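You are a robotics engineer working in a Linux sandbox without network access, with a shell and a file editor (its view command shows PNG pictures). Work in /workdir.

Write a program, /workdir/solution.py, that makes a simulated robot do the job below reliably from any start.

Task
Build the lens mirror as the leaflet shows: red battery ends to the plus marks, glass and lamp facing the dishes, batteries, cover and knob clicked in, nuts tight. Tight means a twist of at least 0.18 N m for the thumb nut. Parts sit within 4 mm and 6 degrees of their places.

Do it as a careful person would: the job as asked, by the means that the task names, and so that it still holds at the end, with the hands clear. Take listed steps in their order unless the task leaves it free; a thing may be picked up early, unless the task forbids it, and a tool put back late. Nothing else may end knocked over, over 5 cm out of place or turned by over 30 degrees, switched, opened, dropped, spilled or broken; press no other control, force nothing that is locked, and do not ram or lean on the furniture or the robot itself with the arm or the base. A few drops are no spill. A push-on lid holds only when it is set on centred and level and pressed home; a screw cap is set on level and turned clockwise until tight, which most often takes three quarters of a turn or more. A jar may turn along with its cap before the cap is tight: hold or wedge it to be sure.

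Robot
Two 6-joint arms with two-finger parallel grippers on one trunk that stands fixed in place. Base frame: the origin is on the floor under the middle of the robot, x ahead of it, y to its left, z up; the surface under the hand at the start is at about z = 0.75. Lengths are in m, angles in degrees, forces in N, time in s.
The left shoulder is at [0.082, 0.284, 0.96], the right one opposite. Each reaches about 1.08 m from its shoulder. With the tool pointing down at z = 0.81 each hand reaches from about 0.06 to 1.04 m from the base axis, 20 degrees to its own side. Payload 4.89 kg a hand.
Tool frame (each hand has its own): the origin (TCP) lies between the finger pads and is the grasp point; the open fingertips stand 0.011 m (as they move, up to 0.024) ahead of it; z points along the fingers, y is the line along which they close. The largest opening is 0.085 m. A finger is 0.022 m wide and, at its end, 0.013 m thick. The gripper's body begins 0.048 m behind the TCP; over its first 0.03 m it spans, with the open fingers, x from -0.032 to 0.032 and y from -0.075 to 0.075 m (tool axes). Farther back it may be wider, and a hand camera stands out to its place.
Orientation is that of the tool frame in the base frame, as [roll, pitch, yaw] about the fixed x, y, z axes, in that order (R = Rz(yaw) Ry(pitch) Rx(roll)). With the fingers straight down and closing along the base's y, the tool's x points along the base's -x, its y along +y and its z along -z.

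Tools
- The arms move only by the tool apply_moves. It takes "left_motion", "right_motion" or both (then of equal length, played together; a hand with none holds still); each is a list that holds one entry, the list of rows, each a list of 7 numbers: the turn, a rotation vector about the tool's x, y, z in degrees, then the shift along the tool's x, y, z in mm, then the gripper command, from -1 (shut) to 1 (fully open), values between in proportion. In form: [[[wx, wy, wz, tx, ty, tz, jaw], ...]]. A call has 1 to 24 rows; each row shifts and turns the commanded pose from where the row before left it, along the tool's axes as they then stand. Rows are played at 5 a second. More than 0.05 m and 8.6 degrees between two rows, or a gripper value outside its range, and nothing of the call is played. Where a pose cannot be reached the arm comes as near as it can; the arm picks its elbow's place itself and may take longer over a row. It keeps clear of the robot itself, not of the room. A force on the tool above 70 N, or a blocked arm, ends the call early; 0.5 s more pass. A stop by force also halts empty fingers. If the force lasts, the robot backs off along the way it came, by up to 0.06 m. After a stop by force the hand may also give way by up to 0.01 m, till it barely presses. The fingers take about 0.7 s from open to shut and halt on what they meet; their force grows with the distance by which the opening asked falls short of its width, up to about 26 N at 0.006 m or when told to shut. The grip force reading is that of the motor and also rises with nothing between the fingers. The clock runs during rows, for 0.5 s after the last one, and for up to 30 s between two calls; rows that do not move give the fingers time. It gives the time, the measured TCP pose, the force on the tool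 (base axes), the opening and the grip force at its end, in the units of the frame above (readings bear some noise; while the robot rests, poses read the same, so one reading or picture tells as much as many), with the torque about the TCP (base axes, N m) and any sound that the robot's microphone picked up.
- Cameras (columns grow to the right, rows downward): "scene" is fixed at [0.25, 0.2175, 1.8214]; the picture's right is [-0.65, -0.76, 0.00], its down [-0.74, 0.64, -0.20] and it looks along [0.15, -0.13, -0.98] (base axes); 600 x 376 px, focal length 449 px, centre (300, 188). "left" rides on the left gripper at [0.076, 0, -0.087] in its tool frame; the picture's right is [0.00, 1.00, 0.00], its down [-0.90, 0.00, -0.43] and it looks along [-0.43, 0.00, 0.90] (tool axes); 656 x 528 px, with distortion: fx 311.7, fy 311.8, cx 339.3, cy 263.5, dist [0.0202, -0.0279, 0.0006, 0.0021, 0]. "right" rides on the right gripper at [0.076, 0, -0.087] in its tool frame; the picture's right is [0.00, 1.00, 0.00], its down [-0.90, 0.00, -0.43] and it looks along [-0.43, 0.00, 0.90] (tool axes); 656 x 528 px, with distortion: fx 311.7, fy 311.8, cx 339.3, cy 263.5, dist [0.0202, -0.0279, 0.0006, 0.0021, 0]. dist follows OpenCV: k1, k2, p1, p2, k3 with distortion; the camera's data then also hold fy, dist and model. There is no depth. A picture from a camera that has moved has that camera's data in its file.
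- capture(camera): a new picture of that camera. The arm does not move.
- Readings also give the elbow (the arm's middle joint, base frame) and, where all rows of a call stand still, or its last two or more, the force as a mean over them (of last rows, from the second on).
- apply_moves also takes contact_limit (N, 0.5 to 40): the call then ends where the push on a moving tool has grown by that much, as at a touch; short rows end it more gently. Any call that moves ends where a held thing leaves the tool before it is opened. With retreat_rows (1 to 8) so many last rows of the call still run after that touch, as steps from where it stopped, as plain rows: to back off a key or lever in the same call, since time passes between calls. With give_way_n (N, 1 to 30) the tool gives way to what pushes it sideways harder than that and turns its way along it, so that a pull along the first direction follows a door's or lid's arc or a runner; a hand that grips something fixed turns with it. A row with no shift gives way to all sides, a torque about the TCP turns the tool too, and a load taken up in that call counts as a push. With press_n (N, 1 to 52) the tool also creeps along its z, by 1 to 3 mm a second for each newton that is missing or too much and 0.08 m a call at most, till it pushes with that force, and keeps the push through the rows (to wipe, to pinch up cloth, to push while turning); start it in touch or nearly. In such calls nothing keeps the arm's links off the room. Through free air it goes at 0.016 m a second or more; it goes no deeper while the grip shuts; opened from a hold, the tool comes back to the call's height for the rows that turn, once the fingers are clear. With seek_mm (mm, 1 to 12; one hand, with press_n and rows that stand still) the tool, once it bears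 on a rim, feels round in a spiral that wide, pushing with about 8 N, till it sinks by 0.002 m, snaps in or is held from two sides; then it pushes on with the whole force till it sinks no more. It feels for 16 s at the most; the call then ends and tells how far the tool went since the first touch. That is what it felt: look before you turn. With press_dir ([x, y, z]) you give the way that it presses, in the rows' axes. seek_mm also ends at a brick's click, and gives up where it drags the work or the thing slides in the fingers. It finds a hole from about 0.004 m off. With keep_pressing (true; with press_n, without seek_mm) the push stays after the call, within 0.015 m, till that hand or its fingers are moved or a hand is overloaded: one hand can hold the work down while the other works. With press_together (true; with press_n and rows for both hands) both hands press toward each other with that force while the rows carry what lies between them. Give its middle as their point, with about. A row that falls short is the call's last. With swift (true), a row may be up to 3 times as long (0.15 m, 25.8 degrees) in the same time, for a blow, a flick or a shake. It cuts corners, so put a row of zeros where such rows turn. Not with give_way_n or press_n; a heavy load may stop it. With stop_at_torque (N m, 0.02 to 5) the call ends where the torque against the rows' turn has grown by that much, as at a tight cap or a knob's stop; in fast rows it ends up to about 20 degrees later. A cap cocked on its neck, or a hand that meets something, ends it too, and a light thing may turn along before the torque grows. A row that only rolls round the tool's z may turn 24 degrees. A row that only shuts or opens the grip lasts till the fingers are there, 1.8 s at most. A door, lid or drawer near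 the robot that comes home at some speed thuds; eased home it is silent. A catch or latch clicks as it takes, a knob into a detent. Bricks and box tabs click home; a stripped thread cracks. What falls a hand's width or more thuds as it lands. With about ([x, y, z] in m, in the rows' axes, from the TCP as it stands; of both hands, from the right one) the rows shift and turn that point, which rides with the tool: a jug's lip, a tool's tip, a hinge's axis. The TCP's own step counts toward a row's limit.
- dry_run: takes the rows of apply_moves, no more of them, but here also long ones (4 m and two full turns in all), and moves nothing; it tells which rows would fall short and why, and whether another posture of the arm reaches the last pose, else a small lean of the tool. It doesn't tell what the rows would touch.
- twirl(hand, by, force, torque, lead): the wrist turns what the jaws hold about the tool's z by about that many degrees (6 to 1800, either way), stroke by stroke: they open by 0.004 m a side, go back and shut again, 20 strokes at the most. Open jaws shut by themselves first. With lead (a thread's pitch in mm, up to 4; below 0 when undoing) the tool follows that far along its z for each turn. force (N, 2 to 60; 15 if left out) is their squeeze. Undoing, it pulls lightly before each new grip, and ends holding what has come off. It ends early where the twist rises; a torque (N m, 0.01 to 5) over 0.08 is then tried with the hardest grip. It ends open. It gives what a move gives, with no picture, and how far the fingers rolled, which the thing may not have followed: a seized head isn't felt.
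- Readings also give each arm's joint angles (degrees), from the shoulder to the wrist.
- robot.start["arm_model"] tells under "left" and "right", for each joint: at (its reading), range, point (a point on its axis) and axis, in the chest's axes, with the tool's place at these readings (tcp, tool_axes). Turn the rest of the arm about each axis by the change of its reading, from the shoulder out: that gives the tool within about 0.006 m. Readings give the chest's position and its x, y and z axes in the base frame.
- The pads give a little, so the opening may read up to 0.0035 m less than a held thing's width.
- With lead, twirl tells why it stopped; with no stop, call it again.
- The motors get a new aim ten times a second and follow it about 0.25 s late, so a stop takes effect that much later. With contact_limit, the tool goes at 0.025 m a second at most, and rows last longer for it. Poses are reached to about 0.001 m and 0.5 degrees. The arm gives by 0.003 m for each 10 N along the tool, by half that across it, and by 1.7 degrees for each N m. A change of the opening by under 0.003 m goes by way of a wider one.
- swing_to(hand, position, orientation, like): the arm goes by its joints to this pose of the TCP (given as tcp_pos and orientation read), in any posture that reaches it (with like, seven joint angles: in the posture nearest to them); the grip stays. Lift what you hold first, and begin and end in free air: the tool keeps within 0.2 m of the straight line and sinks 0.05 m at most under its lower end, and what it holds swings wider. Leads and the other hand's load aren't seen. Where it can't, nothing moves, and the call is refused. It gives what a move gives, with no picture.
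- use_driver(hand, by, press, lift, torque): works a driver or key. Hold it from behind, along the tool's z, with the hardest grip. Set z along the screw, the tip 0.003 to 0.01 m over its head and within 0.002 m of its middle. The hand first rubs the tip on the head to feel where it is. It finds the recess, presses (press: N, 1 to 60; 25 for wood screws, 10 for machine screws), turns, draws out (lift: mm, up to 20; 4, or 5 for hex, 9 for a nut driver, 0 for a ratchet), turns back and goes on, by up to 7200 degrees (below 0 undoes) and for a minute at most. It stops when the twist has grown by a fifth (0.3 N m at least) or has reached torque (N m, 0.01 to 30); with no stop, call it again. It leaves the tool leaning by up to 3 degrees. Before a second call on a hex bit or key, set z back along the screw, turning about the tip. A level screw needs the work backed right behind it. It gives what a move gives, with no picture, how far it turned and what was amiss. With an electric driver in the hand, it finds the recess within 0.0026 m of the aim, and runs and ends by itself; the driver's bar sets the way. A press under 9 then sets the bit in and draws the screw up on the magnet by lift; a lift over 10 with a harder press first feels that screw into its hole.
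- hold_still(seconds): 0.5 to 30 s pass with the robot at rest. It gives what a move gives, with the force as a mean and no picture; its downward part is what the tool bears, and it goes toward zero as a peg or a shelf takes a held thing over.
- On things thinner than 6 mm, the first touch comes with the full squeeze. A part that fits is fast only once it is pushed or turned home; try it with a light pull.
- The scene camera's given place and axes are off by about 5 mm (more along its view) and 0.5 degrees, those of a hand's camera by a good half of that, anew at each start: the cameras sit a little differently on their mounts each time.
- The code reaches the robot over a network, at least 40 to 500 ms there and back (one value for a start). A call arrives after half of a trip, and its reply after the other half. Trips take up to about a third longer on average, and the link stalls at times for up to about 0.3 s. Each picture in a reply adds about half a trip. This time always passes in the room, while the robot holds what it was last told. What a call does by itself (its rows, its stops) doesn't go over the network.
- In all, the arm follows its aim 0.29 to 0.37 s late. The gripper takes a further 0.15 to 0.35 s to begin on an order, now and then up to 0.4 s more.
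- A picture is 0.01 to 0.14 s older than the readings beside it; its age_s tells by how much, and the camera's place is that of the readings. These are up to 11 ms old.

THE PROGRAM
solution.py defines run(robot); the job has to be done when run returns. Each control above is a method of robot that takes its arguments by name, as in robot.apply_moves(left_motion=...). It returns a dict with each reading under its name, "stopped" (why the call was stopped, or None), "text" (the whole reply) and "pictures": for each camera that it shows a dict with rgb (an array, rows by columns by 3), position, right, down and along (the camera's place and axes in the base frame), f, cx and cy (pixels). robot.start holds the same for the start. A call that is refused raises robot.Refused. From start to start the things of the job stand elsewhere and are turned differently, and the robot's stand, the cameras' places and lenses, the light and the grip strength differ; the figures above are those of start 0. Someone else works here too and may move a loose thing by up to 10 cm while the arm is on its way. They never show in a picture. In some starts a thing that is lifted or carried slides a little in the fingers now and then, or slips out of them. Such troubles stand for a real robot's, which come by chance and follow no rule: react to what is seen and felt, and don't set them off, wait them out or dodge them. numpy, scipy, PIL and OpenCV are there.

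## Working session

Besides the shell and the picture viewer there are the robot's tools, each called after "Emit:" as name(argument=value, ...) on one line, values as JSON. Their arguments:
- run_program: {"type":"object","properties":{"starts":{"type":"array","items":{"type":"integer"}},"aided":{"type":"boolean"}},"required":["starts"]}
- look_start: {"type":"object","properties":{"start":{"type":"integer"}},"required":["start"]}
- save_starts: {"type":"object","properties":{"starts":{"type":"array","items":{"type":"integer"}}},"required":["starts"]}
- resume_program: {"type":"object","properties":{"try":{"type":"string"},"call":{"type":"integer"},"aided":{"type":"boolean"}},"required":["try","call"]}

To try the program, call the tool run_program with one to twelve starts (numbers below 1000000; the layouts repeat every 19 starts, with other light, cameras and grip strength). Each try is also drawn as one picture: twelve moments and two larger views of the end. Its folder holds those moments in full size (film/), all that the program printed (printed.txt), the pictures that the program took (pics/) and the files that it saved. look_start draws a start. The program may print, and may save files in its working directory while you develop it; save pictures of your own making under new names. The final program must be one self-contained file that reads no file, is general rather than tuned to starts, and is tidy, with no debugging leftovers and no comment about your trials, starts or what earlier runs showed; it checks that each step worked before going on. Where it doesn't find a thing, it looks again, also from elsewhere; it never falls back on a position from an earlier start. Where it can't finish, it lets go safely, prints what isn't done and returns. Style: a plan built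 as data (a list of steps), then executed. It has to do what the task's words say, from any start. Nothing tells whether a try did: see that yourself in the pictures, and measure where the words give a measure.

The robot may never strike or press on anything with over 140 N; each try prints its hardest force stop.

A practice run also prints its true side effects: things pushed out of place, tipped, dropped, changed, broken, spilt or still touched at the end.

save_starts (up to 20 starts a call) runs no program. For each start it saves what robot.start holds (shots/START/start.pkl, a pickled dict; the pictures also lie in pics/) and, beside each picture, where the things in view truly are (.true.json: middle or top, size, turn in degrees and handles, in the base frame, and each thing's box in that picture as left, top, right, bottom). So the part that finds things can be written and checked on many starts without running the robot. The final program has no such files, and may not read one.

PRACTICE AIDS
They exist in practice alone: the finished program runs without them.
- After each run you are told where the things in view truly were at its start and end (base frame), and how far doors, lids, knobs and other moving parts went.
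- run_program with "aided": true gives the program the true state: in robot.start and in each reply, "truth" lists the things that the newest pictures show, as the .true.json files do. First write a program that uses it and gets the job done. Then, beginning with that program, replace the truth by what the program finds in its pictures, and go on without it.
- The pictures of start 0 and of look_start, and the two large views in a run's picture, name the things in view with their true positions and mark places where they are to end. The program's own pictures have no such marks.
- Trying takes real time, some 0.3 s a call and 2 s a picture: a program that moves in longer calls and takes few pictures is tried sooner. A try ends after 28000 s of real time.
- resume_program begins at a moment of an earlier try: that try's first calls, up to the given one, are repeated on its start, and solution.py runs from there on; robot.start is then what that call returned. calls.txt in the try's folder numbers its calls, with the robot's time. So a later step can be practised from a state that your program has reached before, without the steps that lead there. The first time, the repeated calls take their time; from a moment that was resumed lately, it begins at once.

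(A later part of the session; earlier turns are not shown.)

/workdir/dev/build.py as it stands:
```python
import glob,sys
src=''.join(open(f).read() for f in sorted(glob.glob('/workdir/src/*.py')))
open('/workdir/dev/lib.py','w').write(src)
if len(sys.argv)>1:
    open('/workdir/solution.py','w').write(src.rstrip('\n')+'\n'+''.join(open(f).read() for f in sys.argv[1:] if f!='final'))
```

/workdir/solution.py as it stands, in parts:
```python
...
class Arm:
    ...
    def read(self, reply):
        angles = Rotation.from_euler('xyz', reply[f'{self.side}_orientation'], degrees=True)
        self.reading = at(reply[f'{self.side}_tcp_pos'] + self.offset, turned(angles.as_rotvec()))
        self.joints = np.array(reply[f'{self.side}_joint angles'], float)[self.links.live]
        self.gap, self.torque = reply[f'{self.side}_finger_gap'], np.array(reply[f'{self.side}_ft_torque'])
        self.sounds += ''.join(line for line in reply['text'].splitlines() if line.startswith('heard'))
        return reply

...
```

```bash
cd /workdir; ls; ls backup; ls runs | tail -30; wc -l src/*.py solution.py; cp -r src backup/src_020; cd dev && python build.py trace.py && wc -l ../solution.py && python -c "import ast;ast.parse(open('/workdir/solution.py').read());print('ok')"
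```

```text
backup
dev
pics
runs
shots
solution.py
src
start0
tmp
src_008
src_011
src_012
src_014
src_016
src_017
src_018
015_start9
016_start10
016_start12
016_start2
016_start6
017_start19
017_start20
017_start21
017_start22
017_start23
017_start24
017_start25
017_start26
017_start27
017_start28
017_start29
017_start30
018_start31
018_start32
018_start33
018_start34
018_start35
018_start36
018_start37
018_start38
018_start39
018_start40
018_start41
018_start42
019_start33
   184 src/a_geometry.py
   158 src/b1_parts.py
    47 src/b2_hand.py
   236 src/c_vision.py
   267 src/d_search.py
   213 src/e_arm.py
   300 src/f_bench.py
   748 src/g_build.py
  2238 solution.py
  4391 total
2238 ../solution.py
ok
```

```bash
cd /workdir; cat src/g_build.py
```

```text
# ---------------------------------------------------------------------------------------------------------------
# Getting about, and looking
# ---------------------------------------------------------------------------------------------------------------

KIT = {POST: 2, MIRROR: 1, BAR: 1, BLUE_DISH: 1, GREEN_DISH: 1, BATTERY: 3, KNOB: 1, NUT: 2, COVER: 1}
FALLEN = {POST: FALLEN_POST, NUT: NUT_ON_RIM}
FOOT_HEIGHT = 0.75 - TABLE_TOP

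# Where the left camera stands (mm) and how its hand is turned (yaw, pitch); the right one mirrors it.
# The first looks are in the base frame, the others in the foot's.
FIRST_LOOKS = [((400, 280, 1230), 0, 12), ((520, 120, 1250), 0, 20), ((380, 100, 1250), 0, 0)]
SURVEY_LOOKS = [((-100, 360, 317), 0, 0), ((170, 360, 317), 0, 25), ((170, 130, 317), 0, 25), ((-100, 130, 317), 0, 0)]
CALIBRATION_LOOKS = [((-120, -44, 215), 20, -5), ((-25, 95, 260), -75, 5), ((75, 65, 260), -140, 5),
                     ((55, -32, 250), -30, 40)]
SEARCH_SPOTS = [np.array([x, y, 0.0]) * MM for y in (0, 170, 340, -170, -340) for x in (180, 30, -120)]


class Scout:
    """Moves the hands through free air, and keeps track of what stands on the bench."""

    def __init__(self, robot):
        self.arms = [Arm(robot, side) for side in ('left', 'right')]
        self.bench = Bench()
        self.grasp = None

    def travel(self, arm, goal, beyond=None, rest=4):
        """Takes a hand to a goal by a clear way, if there is one from which it could go on to a pose beyond.

        Returns whether it did.
        """
        for other in self.arms:
            if other is not arm and distance(other.pose, other.home) > 0.02:
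                self.park(other)
        onward = [goal] if beyond is None else eased(goal, raised(beyond, -8 * MM))
        with contextlib.suppress(OutOfReach):
            for poses in itertools.islice(self.bench.routes(arm, goal, self.grasp), 0, 6, 2):
                if arm.can_follow(poses + onward):
                    arm.glide(poses, rest)
                    return True
        return False

    def park(self, arm):
        for _ in range(4):
            with contextlib.suppress(OutOfReach):
                for poses in self.bench.routes(arm, arm.home):
                    if arm.can_follow(poses + [arm.home]):
                        return arm.glide(poses)
            if arm.pose[2, 3] < arm.home[2, 3]:
                arm.rise(30 * MM)
        raise Trouble(f'the {arm.side} hand has no clear way back')

    def look_from(self, arm, tools):
        """A list with the picture from the first of some poses that the arm can get to, or with none."""
        for tool in itertools.islice(tools, 12):
            if self.travel(arm, tool, rest=0 if arm.opening < WIDEST else 4):
                arm.set_opening(WIDEST)
                return [arm.capture()]
        return []

    def look_round(self, arm, looks, frame=np.eye(4)):
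        """Pictures from those of some camera places that the arm can get to, or near to."""
        views, obstacles = [], self.bench.obstacles()

        def roomy(tool):
            return np.isfinite(self.bench.burden(arm, tool, WIDEST, obstacles))

        for (x, y, z), yaw, pitch in looks:
            camera = turn('z', arm.outward * yaw) @ turn('y', pitch) @ POINTING_DOWN @ arm.mount
            tool = frame @ at(np.array([x, arm.outward * y, z]) * MM, camera) @ inverse(arm.mount)
            tools = (shift(ahead, 0, height) @ tool for ahead in (0.0, 0.05) for height in (0.0, 0.04, 0.08))
            views += self.look_from(arm, filter(roomy, tools))
        return views

    def look_at(self, arms, points, but=(), count=2):
        """Pictures of some points from different sides, by the first of some arms that has room to take them."""
        others = [solid for part in self.bench.parts if part not in but for solid in part.solids()]
        views = []
        for arm in arms:
            for _ in range(count - len(views)):
                views += self.look_from(arm, self.bench.viewpoints(arm, points, others + self.bench.leaflet, views))
        return views

    def look_about(self, spot):
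        """Pictures of the ground round a spot."""
        points = np.array([*spot[:2], ground(spot)]) + np.array([[-50, -50, 0], [0, 0, 10], [50, 50, 0]]) * MM
        return self.look_at(sorted(self.arms, key=lambda arm: -arm.outward * spot[1]), points, count=3)

    def calibrate_on(self, arm, views):
        """Calibrates an arm on its views. If the foot then misses their edges, it is found anew for a second try."""
        arm.align()
        blockers, foot = self.bench.blockers(), np.eye(4)
        for _ in range(2):
            arm.frame, arm.camera_error = calibrate(inverse(foot) @ arm.frame, views, blockers)
            for view in views:
                view.place(arm.frame, arm.camera_error)
            if fit(FOOT, np.eye(4), views, blockers, np.zeros(6), (1.5,)).share > 0.7:
                return
            foot = find_foot(views)
            if foot is None:
                break
        raise Trouble(f'the {arm.side} camera does not make out the foot')

    def get_bearings(self):
        """Finds the foot, calibrates both cameras on it, and finds the leaflet and the parts."""
        base = shift(-0.47, 0, -FOOT_HEIGHT)
        for arm in self.arms:
            arm.frame = base
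            arm.go_to(raised(arm.pose, max(0.0, 1.12 - arm.reading[2, 3])))
        views = {arm: [] for arm in self.arms}
        for look in FIRST_LOOKS:
            for arm in self.arms[::-1]:
                views[arm] += self.look_round(arm, [look], base)
            foot = find_foot(sum(views.values(), []))
            if foot is not None:
                break
        else:
            raise Trouble('the foot is not to be seen')
        self.bench.parts = [Part(kind, rack) for kind in KIT for rack in kind.racks]
        for arm in self.arms:
            arm.frame = inverse(foot) @ base
        overview = []
        for arm in self.arms:
            views[arm] += self.look_round(arm, SURVEY_LOOKS)
            overview += views[arm]
            views[arm] += self.look_round(arm, CALIBRATION_LOOKS)
            self.calibrate_on(arm, views[arm])
        self.bench.parts, self.bench.leaflet = [], [find_leaflet(overview) or LEAFLET_AT_NEAREST]
        self.take_stock(sum(views.values(), []))

    def refit(self, part, views, doubt, reaches=(6, 3, 2, 1.5), pivot=None, guess=np.eye(4)):
        """Fits a part anew, beginning from its pose as changed by a guess."""
        if part.kind is MIRROR and len(views) == 1:
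            # A hand over the mirror sees it edge on, and so does not see how it is turned about its own axis.
            doubt = (*doubt[:3], 0, *doubt[4:])
        blockers = self.bench.blockers(part) + FOOT_SOLIDS
        return fit(part.kind, guess @ part.pose, views, blockers, doubt, reaches, pivot)

    def take_stock(self, views):
        """Corrects the loose parts by some pictures, strikes out those that are gone, and searches for missing ones."""
        bench = self.bench
        for part in [part for part in bench.parts if not part.built]:
            found = self.refit(part, views, (2, 2, 1, 2, 2, 2), (4, 2.5, 1.5))
            if np.count_nonzero(found.seen > 30) > 1:
                if found.share > 0.7:
                    part.pose = found.pose
                elif found.share < 0.25:
                    bench.lose(part)
        for kind in KIT if views else ():
            self.search_for(kind, views)

    def search_for(self, kind, views):
        """Adds the missing parts of a kind that some pictures show. One that has gone astray may have fallen over."""
        bench = self.bench
        known = [part for part in bench.parts if part.kind.proper is kind]
        stances = [kind] + ([FALLEN[kind]] if kind in FALLEN and kind in bench.astray else [])
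        finds = [(found.score * (1.5 if stance is kind else 1), Part(stance, found.pose))
                 for stance in stances if len(known) < KIT[kind]
                 for found in find_parts(stance, views, bench.blockers(), KIT[kind] - len(known), bench.places(stance))]
        for _, part in sorted(finds, key=lambda find: -find[0]):
            if len(known) < KIT[kind] and not any(map(part.overlaps, known)):
                # A nut that seems to have sunk into the ground by the height of its collar lies on its head.
                if part.kind is NUT and part.pose[2, 3] < ground(part.pose[:3, 3]) + 4.8 * MM:
                    part.kind = NUT_ON_HEAD
                known.append(part)
                bench.parts.append(part)
                bench.astray.pop(kind, None)

    def searches(self, kind):
        """Sets of new pictures in which a part may show: where one last was, from high up, and spot by spot."""
        if kind in self.bench.astray:
            yield self.look_about(self.bench.astray[kind].middle())
        yield [view for arm in self.arms for view in self.look_round(arm, SURVEY_LOOKS)]
        yield from map(self.look_about, SEARCH_SPOTS)

    def locate(self, kind):
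        """The loose parts of a kind. They are looked for if one has gone astray, or if none is known."""
        if kind in self.bench.astray or not self.bench.loose(kind):
            for views in self.searches(kind):
                self.take_stock(views)
                if kind not in self.bench.astray and self.bench.loose(kind):
                    break
        self.bench.astray.pop(kind, None)
        if not self.bench.loose(kind):
            raise Missing(f'no {kind.name} is to be seen')
        return self.bench.loose(kind)

    def look_closely(self, arm, parts, count):
        points = np.vstack([carry(part.pose, part.kind.skin[::9]) for part in parts])
        views = self.look_at(sorted(self.arms, key=lambda other: other is not arm), points, parts, count)
        if not views:
            raise Trouble('the hands have no room to look')
        return views

    def inspect(self, arm, parts):
        """Looks at parts from two sides and fits them anew. Returns those that are not to be made out.

        The first of them may also sit somewhat higher or lower than it is thought to.
        """
        views, unclear = self.look_closely(arm, parts, 2), []
        for part in parts:
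            doubt = (0.3, 0.3, 2, 2, 2, 2) if part.kind is POST else (2, 2, 2, 2, 2, 2)
            heights = (0, -6, 6) if part is parts[0] else (0,)
            found = likeliest([self.refit(part, views, doubt, guess=place(0, 0, height)) for height in heights])
            if found.share > 0.4:
                part.pose = found.pose
            else:
                unclear.append(part)
        return unclear


# ---------------------------------------------------------------------------------------------------------------
# Taking, carrying and putting down
# ---------------------------------------------------------------------------------------------------------------

class Handler(Scout):
    """Handles one part at a time: that of `grasp`."""

    def approach(self, parts, seats):
        """Brings a hand over one of some parts. Returns the grasp, and whether it can put it into one of the seats."""
        for aims in (seats, ()):
            tried = []
            for grasp in self.bench.grasps(self.arms, parts, aims):
                arm, goal = grasp.arm, grasp.part.pose @ grasp.hold
                if not any(side == arm.side and distance(goal, other) < 0.03 and apart(goal, other) < 10
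                           for side, other in tried):
                    tried.append((arm.side, goal))
                    arm.set_opening(grasp.opening)
                    if self.travel(arm, grasp.part.pose @ raised(grasp.hold, APPROACH), goal):
                        return grasp, bool(aims)
        self.nudge(parts[0])
        raise Trouble(f'the fingers had no room at the {parts[0].kind.name}')

    def nudge(self, part):
        """Gently pushes a part that the fingers cannot get round, if it is there. It then has to be found again."""
        gone = self.inspect(self.arms[int(part.middle()[1] < 0)], [part])
        for arm, first, last in () if gone else itertools.islice(self.bench.nudges(self.arms, part), 0, 60, 5):
            arm.set_opening(0.0)
            if self.travel(arm, raised(first, 30 * MM), first):
                self.bench.failures.append((arm.side, first))
                if not arm.feel(first, 4, 3 * MM):
                    arm.feel(last, 6, 2 * MM)
                arm.rise(APPROACH)
                break
        self.bench.lose(part)

    def pick_up(self, grasp):
        """With the hand over a part: sees that it still lies there, grips it and lifts it."""
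        arm, part = grasp.arm, grasp.part
        found = self.refit(part, [arm.capture()], (2, 2, 1, 3, 3, 3))
        if found.share < 0.45 or distance(found.pose, part.pose) > 4 * MM:
            self.bench.lose(part)
            raise Trouble(f'the {part.kind.name} is no longer where it was')
        part.pose = found.pose
        goal = part.pose @ grasp.hold
        try:
            arm.settle(part.pose @ raised(grasp.hold, APPROACH - 5 * MM))
            if arm.feel(goal, 6, 4 * MM) and distance(arm.pose, goal) > 3 * MM:
                raise Trouble(f'the fingers met something on their way to the {part.kind.name}')
            arm.settle(goal)
            miss = (inverse(goal) @ arm.pose)[:3, 3]
            grasp.hold = grasp.hold @ shift(miss[0], 0, miss[2])
            arm.set_opening(0.0)
            if not grasp.firm() or arm.rise(30 * MM) or not grasp.firm():
                raise Trouble(f'the {part.kind.name} did not come up with the fingers')
        except Trouble:
            self.bench.failures.append((arm.side, goal))
            self.bench.lose(part)
            arm.set_opening(grasp.opening)
            arm.rise(APPROACH)
            raise
        self.grasp = grasp

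    def fetch(self, kind, seats):
        """Takes a part so that it can go into one of some seats; where that cannot be, it is first laid elsewhere.

        A part that has fallen over is righted first, and one that has fallen on the foot is taken before others.
        """
        for _ in range(7):
            parts = self.locate(kind)
            fallen = [part for part in parts if part.kind.righted]
            on_foot = [part for part in parts if (ground(part.kind.corners(part.pose)) > BOARD_TOP).any()]
            aims = self.bench.free_spots(fallen[0], righting=True) if fallen else seats
            grasp, suits = self.approach(fallen[:1] or on_foot or parts, aims)
            self.pick_up(grasp)
            if not suits:
                self.lay_aside()
            elif fallen:
                self.stand_up()
            else:
                return
        raise Trouble(f'the {kind.name} cannot be held as it has to be')

    def check_held(self):
        if not self.grasp.firm():
            raise Trouble(f'the {self.grasp.part.kind.name} slipped from the fingers')
< truncated lines 296-428 >
...M)


# ---------------------------------------------------------------------------------------------------------------
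# Building
# ---------------------------------------------------------------------------------------------------------------

STUDS = {POST: np.array([[0, 4, 187]]) * MM, BAR: np.array([[0, -76, 0], [0, 76, 0]]) * MM}
DABS = [place(5, 0, 0), np.eye(4)] + [shift(*reach * MM * spin[:2, 0])
                                      for reach, spins in ((1.8, SPINS[::4]), (3.2, SPINS[2::4])) for spin in spins]
NUT_PITCH, NUT_TORQUE, LEAST_NUT_TORQUE, LAST_STROKE = 1.0 * MM, 0.3, 0.2, 60
TRIES = 7


@dataclass(eq=False)
class Step:
    """A step of the leaflet: a part of a kind goes into its seat, in the foot's frame.

    put: the way in which the held part is put there.
    entry: how high over the seat (mm) the part first meets what guides it.
    push: the force (N) that presses it home; none for a part that only has to be let down.
    clicks: whether it clicks in.
    slack: how high over the seat (mm) it may come to rest in the fingers and still count as in.
    release: how high over the seat (mm) the fingers let go of it.
    on_posts: whether its seat goes with the tops of the posts.
    fasten: what is done to it once the fingers have let go.
    """
    name: str
    kind: Kind
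    seat: np.ndarray
    put: Callable
    entry: float
    push: float = 0.0
    clicks: bool = False
    slack: float = 2.0
    release: float = 0.0
    on_posts: bool = False
    fasten: Callable = None

    def met_by(self, part, lift=0.0, most_miss=4.0, most_angle=6.0):
        """Whether a part is near enough (mm, degrees) to this seat, or to a height (mm) over it."""
        kind = self.kind
        axes = [2] if kind.twins is SPINS else [0] if kind.rolls else [0, 2]
        angle = min(max(angle_between(part.pose[:3, axis], (self.seat @ twin)[:3, axis]) for axis in axes)
                    for twin in kind.twins)
        miss = np.linalg.norm(part.middle() - Part(kind, raised(self.seat, lift * MM)).middle())
        return part.kind is kind and miss < most_miss * MM and angle < most_angle

    def begun_by(self, part):
        """Whether a part that nobody has put there lies in this seat, and at most has to be made fast."""
        return self.met_by(part, 3, 6, 15) if self.fasten else self.met_by(part) and not self.clicks


class Builder(Handler):
    """Carries out the steps of a plan. `placed` holds the part that has been put in for each of them so far."""

    def __init__(self, robot, plan):
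        super().__init__(robot)
        self.plan, self.placed, self.done = plan, {}, []
        self.worker = self.arms[0]

    def guides(self):
        """The parts that show where the posts' studs are: the lamp bar once it lies on them, else the posts."""
        bars, posts = ([part for part in self.placed.values() if part.kind is kind] for kind in (BAR, POST))
        return bars or posts

    def seats(self, step, height=0.0):
        """The poses in which a part is right for a step, or a height (mm) over them."""
        seat = step.seat
        if step.on_posts:
            studs = [stud for part in self.guides() for stud in carry(part.pose, STUDS[part.kind])]
            studs.sort(key=lambda stud: stud[1])
            middle = studs[int(seat[1, 3] > 0)] if step.kind is NUT else np.mean(studs, 0)
            across = studs[1] - studs[0]
            seat = at((*middle[:2], seat[2, 3]), turned(np.arctan2(-across[0], across[1]) * UP) @ seat)
        return [raised(seat, height * MM) @ twin for twin in step.kind.twins]

    # -- Putting the held part in ------------------------------------------------------------------------------

    def lay_on(self, step):
        """For a battery: it is laid on its clips."""
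        hover = (step.entry + 3) * MM
        self.hold_over(self.seats(step), hover, step.release * MM)
        self.worker.lower(hover - 4 * MM, 3, 2 * MM)
        self.check_held()

    def push_in(self, step):
        """Lowers the part into its seat and presses it home; where it bears on a rim, it feels for the way in."""
        arm, hover = self.worker, (step.entry + 3) * MM
        seat = self.hold_over(self.seats(step, step.release), hover)

        def home():
            return self.height_over(seat) < step.slack * MM and (not step.clicks or 'snap' in arm.sounds)

        for _ in range(3):
            arm.sounds = ''
            if not arm.lower(9 * MM, 2.5, 1 * MM) and hover > 7 * MM:
                arm.lower(self.height_over(seat) + 2 * MM, 4, 2 * MM)
            self.check_held()
            if step.push or self.height_over(seat) < hover - 9 * MM:
                arm.press(step.push or 5)
            if step.push and not home():
                arm.press(step.push, seek_mm=3)
            self.check_held()
            if home():
                return self.count_as_in(seat)
            arm.rise(hover + 2 * MM - self.height_over(seat))
            self.line_up(seat, hover)
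        raise Trouble(f'the {step.kind.name} does not go in')

    def stand_in(self, step):
        """For a part that has play in its seat: it is set straight once it is in."""
        self.push_in(step)
        upright = step.seat @ self.grasp.hold
        self.worker.go_to(at((*upright[:2, 3], self.worker.pose[2, 3]), upright), rest=2)

    def dab_on(self, step):
        """For a nut, which would drag its stud along if it felt for the way in.

        It is first let down beside its bore, to feel how high the stud's tip is. Then it is let down at the aim,
        and further and further round it, until it sinks below that height.
        """
        arm, hover = self.worker, (step.entry + 3) * MM
        seat, heights = self.hold_over(self.seats(step, step.release), hover), []
        for dab in DABS:
            arm.settle(dab @ raised(seat, hover) @ self.grasp.hold)
            arm.lower(14 * MM, 2.5, 1 * MM)
            arm.press(step.push)
            self.check_held()
            heights.append(self.height_over(seat))
            if 2.5 * MM < max(heights) - heights[-1] < 7 * MM:
                return self.count_as_in(seat)
            if heights[-1] < -8 * MM:
                break
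            hover = max(heights) + 4 * MM
            arm.rise(hover - heights[-1])
        raise Trouble('the nut does not go on its stud')

    # -- Making it fast ----------------------------------------------------------------------------------------

    def reach_over(self, tools, opening):
        """Brings the working hand, or else the other, over the roomiest of some poses. Returns that pose."""
        obstacles = self.bench.obstacles()
        for arm in sorted(self.arms, key=lambda arm: arm is not self.worker):
            options = (([self.bench.burden(arm, raised(tool, 25 * MM), opening, obstacles)], tool) for tool in tools)
            for tool in cheapest_first(options):
                arm.set_opening(opening)
                if self.travel(arm, raised(tool, 25 * MM), tool):
                    self.worker = arm
                    return tool
        raise Trouble('the fingers have no room')

    def press_in(self, step, part):
        """Presses a battery into its clips with the shut fingers."""
        part.pose = raised(step.seat, 5 * MM)
        top = raised(step.seat, 7 * MM + tip_reach(0.0))
        tool = self.reach_over([top @ turn('z', yaw) @ POINTING_DOWN for yaw in (90, -90)], 0.0)
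        arm = self.worker
        arm.sounds = ''
        arm.settle(raised(tool, 18 * MM))
        arm.lower(20 * MM, 6, 2 * MM)
        arm.press(step.push)
        if 'snap' not in arm.sounds:
            arm.press(2 * step.push)
        height = (arm.pose - tool)[2, 3]
        arm.rise(30 * MM)
        if 'snap' not in arm.sounds and height > 1.5 * MM:
            self.take_back(step)
            raise Trouble('the battery did not click in')
        part.pose = step.seat

    def centre_on(self, nut, back=0):
        """Sets the open fingers round a nut, turned back by an angle, where a picture shows it: the posts have play."""
        arm, grip = self.worker, NUT.grips[0]
        found = self.refit(nut, [arm.capture()], (4, 4, 0.3, 1, 1, 0), (10, 6, 3, 2, 1.5))
        if found.share > 0.4:
            nut.pose = at(found.pose[:3, 3], np.eye(4))
        middle = raised(nut.pose, grip.tips * MM + tip_reach(grip.width * MM))
        tool = middle @ turn('z', heading(arm.pose @ POINTING_DOWN) + back) @ POINTING_DOWN
        arm.go_to(at((*tool[:2, 3], arm.pose[2, 3]), tool))
        if distance(arm.pose, tool) > 5 * MM and arm.feel(tool, 6, 3 * MM) and distance(arm.pose, tool) > 3 * MM:
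            arm.rise(30 * MM)
            raise Trouble('the fingers met something on their way to the nut')
        arm.settle(tool)

    def screw_down(self, step, nut):
        """Turns a nut down its stud, and then on with the hardest grip until it is felt to be tight."""
        nut.pose = at(nut.pose[:3, 3], np.eye(4))
        top, opening = raised(nut.pose, tip_reach(NUT.grips[0].width * MM)), (NUT.grips[0].width + 12) * MM
        self.reach_over([top @ spin @ POINTING_DOWN for spin in SPINS], opening)
        arm, twist = self.worker, 0.0
        for _ in range(12):
            self.centre_on(nut)
            rolled, stopped = arm.twirl(720, NUT_PITCH, NUT_TORQUE)
            nut.pose = raised(nut.pose, -min(NUT_PITCH * rolled / 360, (nut.pose - step.seat)[2, 3]))
            if arm.gap < opening / 2:
                break
            if stopped:
                arm.set_opening(opening)
                cramped = arm.joints_for(arm.pose @ turn('z', LAST_STROKE), arm.joints) is None
                self.centre_on(nut, LAST_STROKE * cramped)
                arm.set_opening(0.0)
                twist = arm.wring(LAST_STROKE, NUT_TORQUE)
                arm.set_opening(opening)
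                break
        arm.rise(30 * MM)
        if twist < LEAST_NUT_TORQUE:
            self.check(step)
            raise Trouble('the nut does not get tight')

    # -- Following the plan ------------------------------------------------------------------------------------

    def take_back(self, step):
        """Counts the part of a step as loose again, and as lying nobody knows quite where."""
        self.bench.lose(self.placed.pop(step))

    def check(self, step):
        """Looks whether the part of a step sits right, and where the studs are by now."""
        part = self.placed[step]
        if part in self.inspect(self.worker, [part] + [guide for guide in self.guides() if guide is not part]):
            self.take_back(step)
            raise Trouble(f'the {part.kind.name} is not to be seen in its seat')
        if not step.met_by(part):
            if not (step.clicks or step.begun_by(part)):
                self.placed.pop(step).built = False
            raise Trouble(f'the {part.kind.name} does not sit right')

    def find_for(self, kind):
        """Finds the loose parts of a kind. One that has slipped into an empty seat counts as put there."""
        steps = [step for step in self.plan if step.kind is kind and step not in self.placed]
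        self.bench.seats = {kind: [self.seats(step, 3 if step.fasten else 0)[0] for step in steps]}
        for part, step in itertools.product(self.locate(kind), steps):
            if step.begun_by(part):
                self.placed[step], part.built = part, True

    def carry_out(self, step):
        """One attempt at a step; a part that is in its seat already stays there."""
        if step not in self.placed:
            self.find_for(step.kind)
        if step not in self.placed:
            self.fetch(step.kind, self.seats(step, step.release))
            self.worker = self.grasp.arm
            step.put(self, step)
            self.placed[step] = self.grasp.part
            self.grasp.part.built = True
            self.let_go()
        if step.fasten:
            step.fasten(self, step, self.placed[step])
        self.check(step)

    def follow_plan(self):
        """Carries out the steps in their order, as far as it can."""
        for step in self.plan:
            for _ in range(TRIES):
                try:
                    self.carry_out(step)
                    break
                except Trouble as trouble:
                    print(f'  {step.name}: {trouble}')
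                    self.recover()
                    if isinstance(trouble, Missing):
                        return
            else:
                return
            self.done.append(step)
            print(f'done: {step.name}')

    def review(self):
        """Looks once more at the parts that are not covered. One that is seen out of place no longer counts as done."""
        steps = [step for step in self.done if step.kind not in (BATTERY, POST)]
        unclear = self.inspect(self.worker, [self.placed[step] for step in steps]) if steps else []
        for step in steps:
            if self.placed[step] not in unclear and not step.met_by(self.placed[step]):
                self.done.remove(step)

    def stand_back(self):
        """Puts down whatever is still held, and takes both hands out of the way."""
        for action in (self.recover, *(functools.partial(self.park, arm) for arm in self.arms)):
            try:
                action()
            except Trouble as trouble:
                print(trouble)


def battery_step(name, y):
    return Step(name, BATTERY, place(35, y, -12.5), Builder.lay_on, 20, push=12, release=18.5, fasten=Builder.press_in)


def nut_step(name, y):
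    return Step(name, NUT, place(-4, y, 163.2), Builder.dab_on, 5, push=5, release=6, on_posts=True,
                fasten=Builder.screw_down)


PLAN = [
    battery_step('middle battery', 0),
    battery_step('left battery', 22),
    battery_step('right battery', -22),
    Step('battery cover', COVER, place(35, 0, -2), Builder.push_in, 2.5, push=14, clicks=True, slack=5),
    Step('dimmer knob', KNOB, place(-42, 0, 8.3), Builder.push_in, 9.5, push=14, clicks=True, slack=5),
    Step('blue dish', BLUE_DISH, place(-42, 48, 2.2), Builder.push_in, 6, push=6),
    Step('green dish', GREEN_DISH, place(-42, -48, 2.2), Builder.push_in, 6, push=6),
    Step('right post', POST, place(-4, -72, -20, 180), Builder.stand_in, 20, push=8, slack=12),
    Step('left post', POST, place(-4, 72, -20), Builder.stand_in, 20, push=8, slack=12),
    Step('mirror', MIRROR, place(-4, 0, 75.3), Builder.stand_in, 78, slack=8, on_posts=True),
    Step('lamp bar', BAR, place(-4, 0, 149.2), Builder.stand_in, 25, on_posts=True),
    nut_step('right nut', -76),
    nut_step('left nut', 76),
]


def run(robot):
    builder = Builder(robot, PLAN)
    try:
        builder.get_bearings()
        builder.follow_plan()
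        builder.review()
    except Trouble as trouble:
        print(trouble)
    builder.stand_back()
    left = [step.name for step in PLAN if step not in builder.done]
    print(f'not done: {", ".join(left)}' if left else 'the lens mirror is built')
```

```bash
cd /workdir; sed -n 290,432p src/g_build.py; cat dev/trace.py
```

```text
                return
        raise Trouble(f'the {kind.name} cannot be held as it has to be')

    def check_held(self):
        if not self.grasp.firm():
            raise Trouble(f'the {self.grasp.part.kind.name} slipped from the fingers')

    def fit_held(self, part, view):
        """Fits a part between the pads. It may have slid down, and if that does not explain the picture, swung."""
        closing = view.tool[:3, 1]
        level = unit(np.cross(closing, UP))
        middle = carry(view.tool, (tip_reach(view.gap) - 8 * MM) * UP)
        pads = with_axes(middle, [level, closing, np.cross(level, closing)])
        overlap = (part.kind.corners(part.pose)[:, 2].max() - pads[2, 3]) / MM + 8
        fits = [self.refit(part, [view], (1.5, 0.3, 0.5, 0.4, 1.5, 0.7), (4, 2.5, 1.5), pads)]
        for swings in ((0,), (10, -10, 20, -20)):
            guesses = [pads @ turn('y', swing) @ inverse(pads) @ place(0, 0, -drop)
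                       for swing in swings for drop in np.arange(0, min(overlap - 4, 37), 6)]
            fits += [self.refit(part, [view], (2.5, 0.3, 6, 0.4, 12, 0.7), (12, 8, 5, 3, 2, 1.5), pads, guess)
                     for guess in guesses]
            if likeliest(fits).share > 0.6:
                break
        return likeliest(fits)

    def measure_hold(self):
        """Takes a picture to see where the foot is and how the part sits in the fingers. Returns how far it slid."""
        self.check_held()
        arm, part, load = self.grasp.arm, self.grasp.part, self.grasp.load
        view = arm.capture()
        part.pose = view.tool @ inverse(self.grasp.hold)
        found = self.fit_held(part, view)
        if found.share < 0.35:
            raise Trouble(f'the {part.kind.name} is not to be made out in the fingers')
        part.pose = found.pose
        self.grasp.hold = inverse(part.pose) @ view.tool
        foot = fit(FOOT, np.eye(4), [view], self.bench.blockers(), (0.7, 0.7, 0.1, 0, 0, 0.3), (4, 2.5, 1.5))
        if foot.share > 0.7 and foot.matched.sum() > 80:
            arm.frame = inverse(foot.pose) @ arm.frame
        return np.linalg.norm(self.grasp.load - load, axis=1).max()

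    def keep_low(self, goal):
        """Carries the held part to beside a high goal before it is raised, so that it would not fall far on the way."""
        arm = self.grasp.arm
        if carry(goal, self.grasp.load)[:, 2].min() > 80 * MM > carry(arm.pose, self.grasp.load)[:, 2].min():
            any(self.travel(arm, tool, rest=0) for tool in itertools.islice(self.bench.hoists(self.grasp, goal), 3))

    def carry_over(self, seats, height, release):
        """Carries the held part to a height over the best of some seats. Returns that seat."""
        grasp = self.grasp
        for seat in itertools.islice(self.bench.good_seats(grasp, seats, release), 12):
            goal = raised(seat, height) @ grasp.hold
            self.keep_low(goal)
            if self.travel(grasp.arm, goal, raised(seat, release) @ grasp.hold):
                return seat
        raise Trouble(f'the {grasp.part.kind.name} sits awkwardly in the fingers')

    def line_up(self, seat, height):
        """Holds the part exactly at a height over a seat, as it is seen to sit in the fingers."""
        grasp, arm, aim = self.grasp, self.grasp.arm, raised(seat, height)
        for tolerance in (1.2, 2, 3, 4):
            blocked = distance(arm.pose, aim @ grasp.hold) > 5 * MM and arm.feel(aim @ grasp.hold, 8, 4 * MM)
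            if blocked:
                arm.rise(15 * MM)
            else:
                arm.settle(aim @ grasp.hold)
            if self.measure_hold() < tolerance * MM and not blocked:
                return arm.settle(aim @ grasp.hold)
        raise Trouble(f'the {grasp.part.kind.name} cannot be lined up')

    def hold_over(self, seats, height, release=0.0):
        """Carries the held part to a height over the best of some seats, lined up with it. Returns that seat."""
        for _ in range(3):
            seat = self.carry_over(seats, height + 15 * MM, release)
            if self.measure_hold() < 6 * MM and list(self.bench.good_seats(self.grasp, [seat], release)):
                break
        self.line_up(seat, height)
        return seat

    def height_over(self, seat):
        return (self.grasp.arm.pose @ inverse(self.grasp.hold) - seat)[2, 3]

    def count_as_in(self, seat):
        """Corrects the height at which the part is thought to be held, once it is felt to rest in a seat."""
        self.grasp.hold = raised(self.grasp.hold, self.height_over(seat))

    def let_go(self, spare=0.0):
        """Opens the fingers, with some room to spare, and draws them clear of the part. Returns the part."""
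        grasp, self.grasp = self.grasp, None
        arm, part = grasp.arm, grasp.part
        part.pose = arm.pose @ inverse(grasp.hold)
        arm.set_opening(grasp.let_go + spare)
        one_finger_under = abs(arm.pose[2, 1]) > 0.4
        if one_finger_under:
            arm.feel(arm.pose @ shift(z=-30 * MM), 12, 5 * MM)
        arm.rise(max(part.kind.corners(part.pose)[:, 2].max() + 40 * MM - arm.pose[2, 3], 20 * MM))
        return part

    def put_down(self, righting=False):
        """Sets the held part down where there is room round it, or into a rack. Returns the part."""
        arm, part = self.grasp.arm, self.grasp.part
        depth = (28 if part.kind.racks else 10) * MM
        spots = self.bench.free_spots(part, righting) if righting else self.bench.handy_spots(self.arms, part)
        spot = self.hold_over(spots, depth)
        arm.lower(depth + 3 * MM, 3, 2 * MM)
        if part.kind.racks and self.height_over(spot) > 5 * MM:
            arm.press(8, seek_mm=4)
        return self.let_go(10 * MM)

    def lay_aside(self):
        arm = self.grasp.arm
        for part in self.inspect(arm, [self.put_down()]):
            self.bench.lose(part)

    def stand_up(self):
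        """Sets a fallen part down the right way up, and looks how it stands. The fingers tell a post's sides apart."""
        arm, (kind, stance) = self.grasp.arm, self.grasp.part.kind.righted
        roll = turn('z', 90 if kind is POST and arm.gap > 18.9 * MM else 0)
        part = self.put_down(righting=True)
        part.kind, part.pose = kind, part.pose @ inverse(stance) @ roll
        views = self.look_closely(arm, [part], 3)
        self.bench.lose(part)
        self.take_stock(views)

    def recover(self):
        """After trouble: puts down a part that is still held, or notes one that has fallen."""
        if self.grasp and self.grasp.firm():
            try:
                self.lay_aside()
            except Trouble as trouble:
                print(f'  {trouble}')
        if self.grasp and self.grasp.firm():
            self.grasp.arm.lower(0.25, 3, 3 * MM)
            self.bench.lose(self.let_go())
        if self.grasp:
            grasp, self.grasp = self.grasp, None
            grasp.part.pose = grasp.arm.pose @ inverse(grasp.hold)
            self.bench.lose(grasp.part)
            grasp.arm.set_opening(grasp.let_go)
            grasp.arm.rise(30 * MM)


# ---------------------------------------------------------------------------------------------------------------
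# Building


# ===== development trace (not part of the final program) =====
import pickle as _pk, time as _time, traceback as _tb
_LOG = open('trace.txt', 'w'); _N = {'pic': 0, 'call': 0, 'clock': 0, 'step': 'start'}; _B = {}
_NAMES = {'battery': 'battery', 'cover': 'battery cover', 'knob': 'dimmer knob', 'blue dish': 'lens dish', 'green dish': 'lens dish',
          'post': 'grooved post', 'mirror': 'round mirror', 'lamp bar': 'lamp bar', 'nut': 'thumb nut'}
def _log(*a):
    print(f"[{_N['call']} {_N['clock']:.0f}]", *a, file=_LOG); _LOG.flush()
def _kn(k): return k.name + '!' * bool(k.righted) + '!' * (k is NUT_ON_HEAD)
def _show(p):
    return f"{np.round(p[:3,3]*1e3,1).tolist()} {np.round(Rotation.from_matrix(p[:3,:3]).as_euler('xyz',degrees=True),1).tolist()}".replace(', ', ',')
def _true(part):
    T = _N.get('truth') or []; f = _N.get('foot')
    c = part.kind.corners(); m = carry(part.pose, (c.min(0) + c.max(0)) / 2)
    T = [t for t in T if t['name'] == _NAMES[part.kind.name]]
    if not T or f is None: return ''
    t = min(T, key=lambda t: np.linalg.norm(np.array(t['centre']) - f - m))
    return f"est-true {np.round((m - np.array(t['centre']) + f) * 1e3, 1).tolist()} tilt {t['tilt']} yaw {t['yaw']}"
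class _Proxy:
    def __init__(s, r): s.r = r; s.start = r.start; s.Refused = r.Refused
    def __getattr__(s, name):
        def call(**kw):
            _N['call'] += 1
            r = getattr(s.r, name)(**kw)
            if r.get('truth'):
                _N['truth'] = r['truth']
                for t in r['truth']:
                    if t['name'] == 'mirror foot' and 'foot' not in _N: _N['foot'] = np.array(t['centre']) + [0.0004, 0.0004, 0.0085]
            if name == 'capture':
                _N['pic'] += 1; _N['reply'] = r; return r
            if name == 'dry_run':
                if 'fall short' in r['text']: _log('   DRY', r['text'][:160])
                return r
            _N['clock'] = r.get('clock', 0)
            side = kw.get('hand') or [k for k in kw if k.endswith('_motion')][0][:-7]
            keep = [l.replace("the force on the tool changed by as much as was asked; the commanded pose now lies on the row's line, as far along as the tool got", 'TOUCH')[:170]
                    for l in r['text'].split('\n') if not l.startswith(('left_', 'right_', 'chest', 'clock')) and 'joints allow' not in l]
            opts = {k: v for k, v in kw.items() if not k.endswith('_motion') and k != 'press_dir'}
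            arm = [a for a in _B['b'].arms if a.side == side][0]
            z = carry(arm.frame, np.array(r[side + '_tcp_pos']) + arm.offset)
            _log('   .', side[0], name[:5], len(kw.get(side + '_motion', [[]])[0]), opts or '', np.round(z * 1e3, 1).tolist(), r[side + '_orientation'], 'f', r[side + '_ft_force'], 'tz', r[side + '_ft_torque'][2], *(['top', round(_N.pop('top'))] if 'top' in _N else []), 'gap', r[side + '_finger_gap'], keep or '')
            if name == 'twirl' and 'keys' not in _N: _N['keys'] = 1; _log({k: v for k, v in r.items() if not k.startswith(('left_', 'right_', 'chest', 'text', 'truth'))})
            return r
        return call
def _wrap(cls, name, after=None, before=None):
    f = getattr(cls, name)
    def g(self, *a, **k):
        if before: before(self, *a, **k)
        t = _time.process_time(); r = f(self, *a, **k)
        if after: after(self, r, _time.process_time() - t, *a, **k)
        return r
    setattr(cls, name, g)
def _captured(arm, view, dt):
    b = _B['b']; n = f"v{_N['pic']:03d}"; view.name = n
    g = b.grasp
    _pk.dump(dict(picture={k: v for k, v in _N['reply']['pictures'][arm.side].items() if k != 'rgb'}, side=arm.side, gap=arm.gap, mount=arm.mount, frame=arm.frame, error=arm.camera_error, step=_N['step'],
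                  truth=_N['reply'].get('truth'), foot=_N.get('foot'), parts=[(_kn(p.kind), p.pose, p.built) for p in b.bench.parts], leaflets=[(l.corners, l.faces) for l in b.bench.leaflet],
                  held=g and (b.bench.parts.index(g.part), g.hold)), open(n + '.pkl', 'wb'))
    cv2.imwrite(n + '.png', view.pixels[:, :, ::-1]); _log('   pic', n, arm.side, 'drift', round(distance(view.tool, arm.pose) * 1e3, 2))
_wrap(Arm, 'capture', _captured)
_wrap(Builder, '__init__', before=lambda b, r, p: _B.update(b=b))
_wrap(Builder, 'carry_out', before=lambda b, s: (_N.update(step=s.name), _log('STEP', s.name)))
_wrap(Builder, 'get_bearings', lambda b, r, dt: [_log('CAL', a.side, _show(inverse(a.frame)), _show(a.camera_error)) for a in b.arms] + [_log('LEAF', [(np.round(l.low, 3).tolist(), np.round(l.high, 3).tolist()) for l in b.bench.leaflet])])
_wrap(Builder, 'take_stock', lambda b, r, dt, v: [_log('STOCK', round(dt), len(b.bench.parts))] + [_log('    ', _kn(p.kind), _show(p.pose), _true(p)) for p in b.bench.parts if not p.built])
_wrap(Builder, 'approach', lambda b, r, dt, k, s: _log(' GRASP', r[0].arm.side, r[1], 'part', _show(r[0].part.pose), 'hold', _show(r[0].hold), r[0].opening, round(dt, 1)))
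_wrap(Builder, 'refit', lambda b, r, dt, p, v, d, *a, **k: (len(a) > 2 or np.abs(k.get('guess', np.eye(4)) - np.eye(4)).max() > 0) or _log('  FIT', p.kind.name, [x.name for x in v], d[0], r.seen.tolist(), r.matched.tolist(), round(r.share, 2), _show(r.pose), 'moved', _show(at((r.pose - p.pose)[:3, 3], r.pose @ inverse(p.pose))), _true(Part(p.kind, r.pose))))
_wrap(Builder, 'fit_held', lambda b, r, dt, p, v: _log('  HELD', round(r.share, 2), r.seen, _show(r.pose), round(dt, 1), _true(Part(p.kind, r.pose))))
_wrap(Builder, 'measure_hold', lambda b, r, dt: _log('  HOLD', 'slid', round(r * 1e3, 1), _show(b.grasp.hold), 'frame', _show(inverse(b.grasp.arm.frame))))
_wrap(Arm, 'wring', lambda a, r, dt, *x: _log(' WRUNG', round(r, 3)))
_wrap(Builder, 'find_for', lambda b, r, dt, k: _log(' placed', [s.name for s in b.placed if s.kind is k]))
_wrap(Builder, 'review', before=lambda b: _log('STEP review'))
_wrap(Builder, 'pick_up', lambda b, r, dt, g: _log(' LIFTED', g.part.kind.name))
_wrap(Builder, 'height_over', lambda b, r, dt, s: _log('  height', round(r * 1e3, 2)))
_wrap(Builder, 'recover', before=lambda b: 'NoneType: None' in _tb.format_exc() or _log('TROUBLE', _tb.format_exc().strip().split('\n')[-1]))
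def _glide(arm, poses, *a, **k):
    g = _B['b'].grasp
    if g and len(poses) > 6: _N['top'] = max(g.part.kind.corners(p @ inverse(g.hold))[:, 2].min() for p in poses) * 1e3
_wrap(Arm, 'glide', before=_glide)
_run = run
def run(robot):
    try: _run(_Proxy(robot))
    except BaseException:
        _log(_tb.format_exc()); raise
    finally: _log('END', 'pics', _N['pic'], 'cpu', round(_time.process_time()))
```

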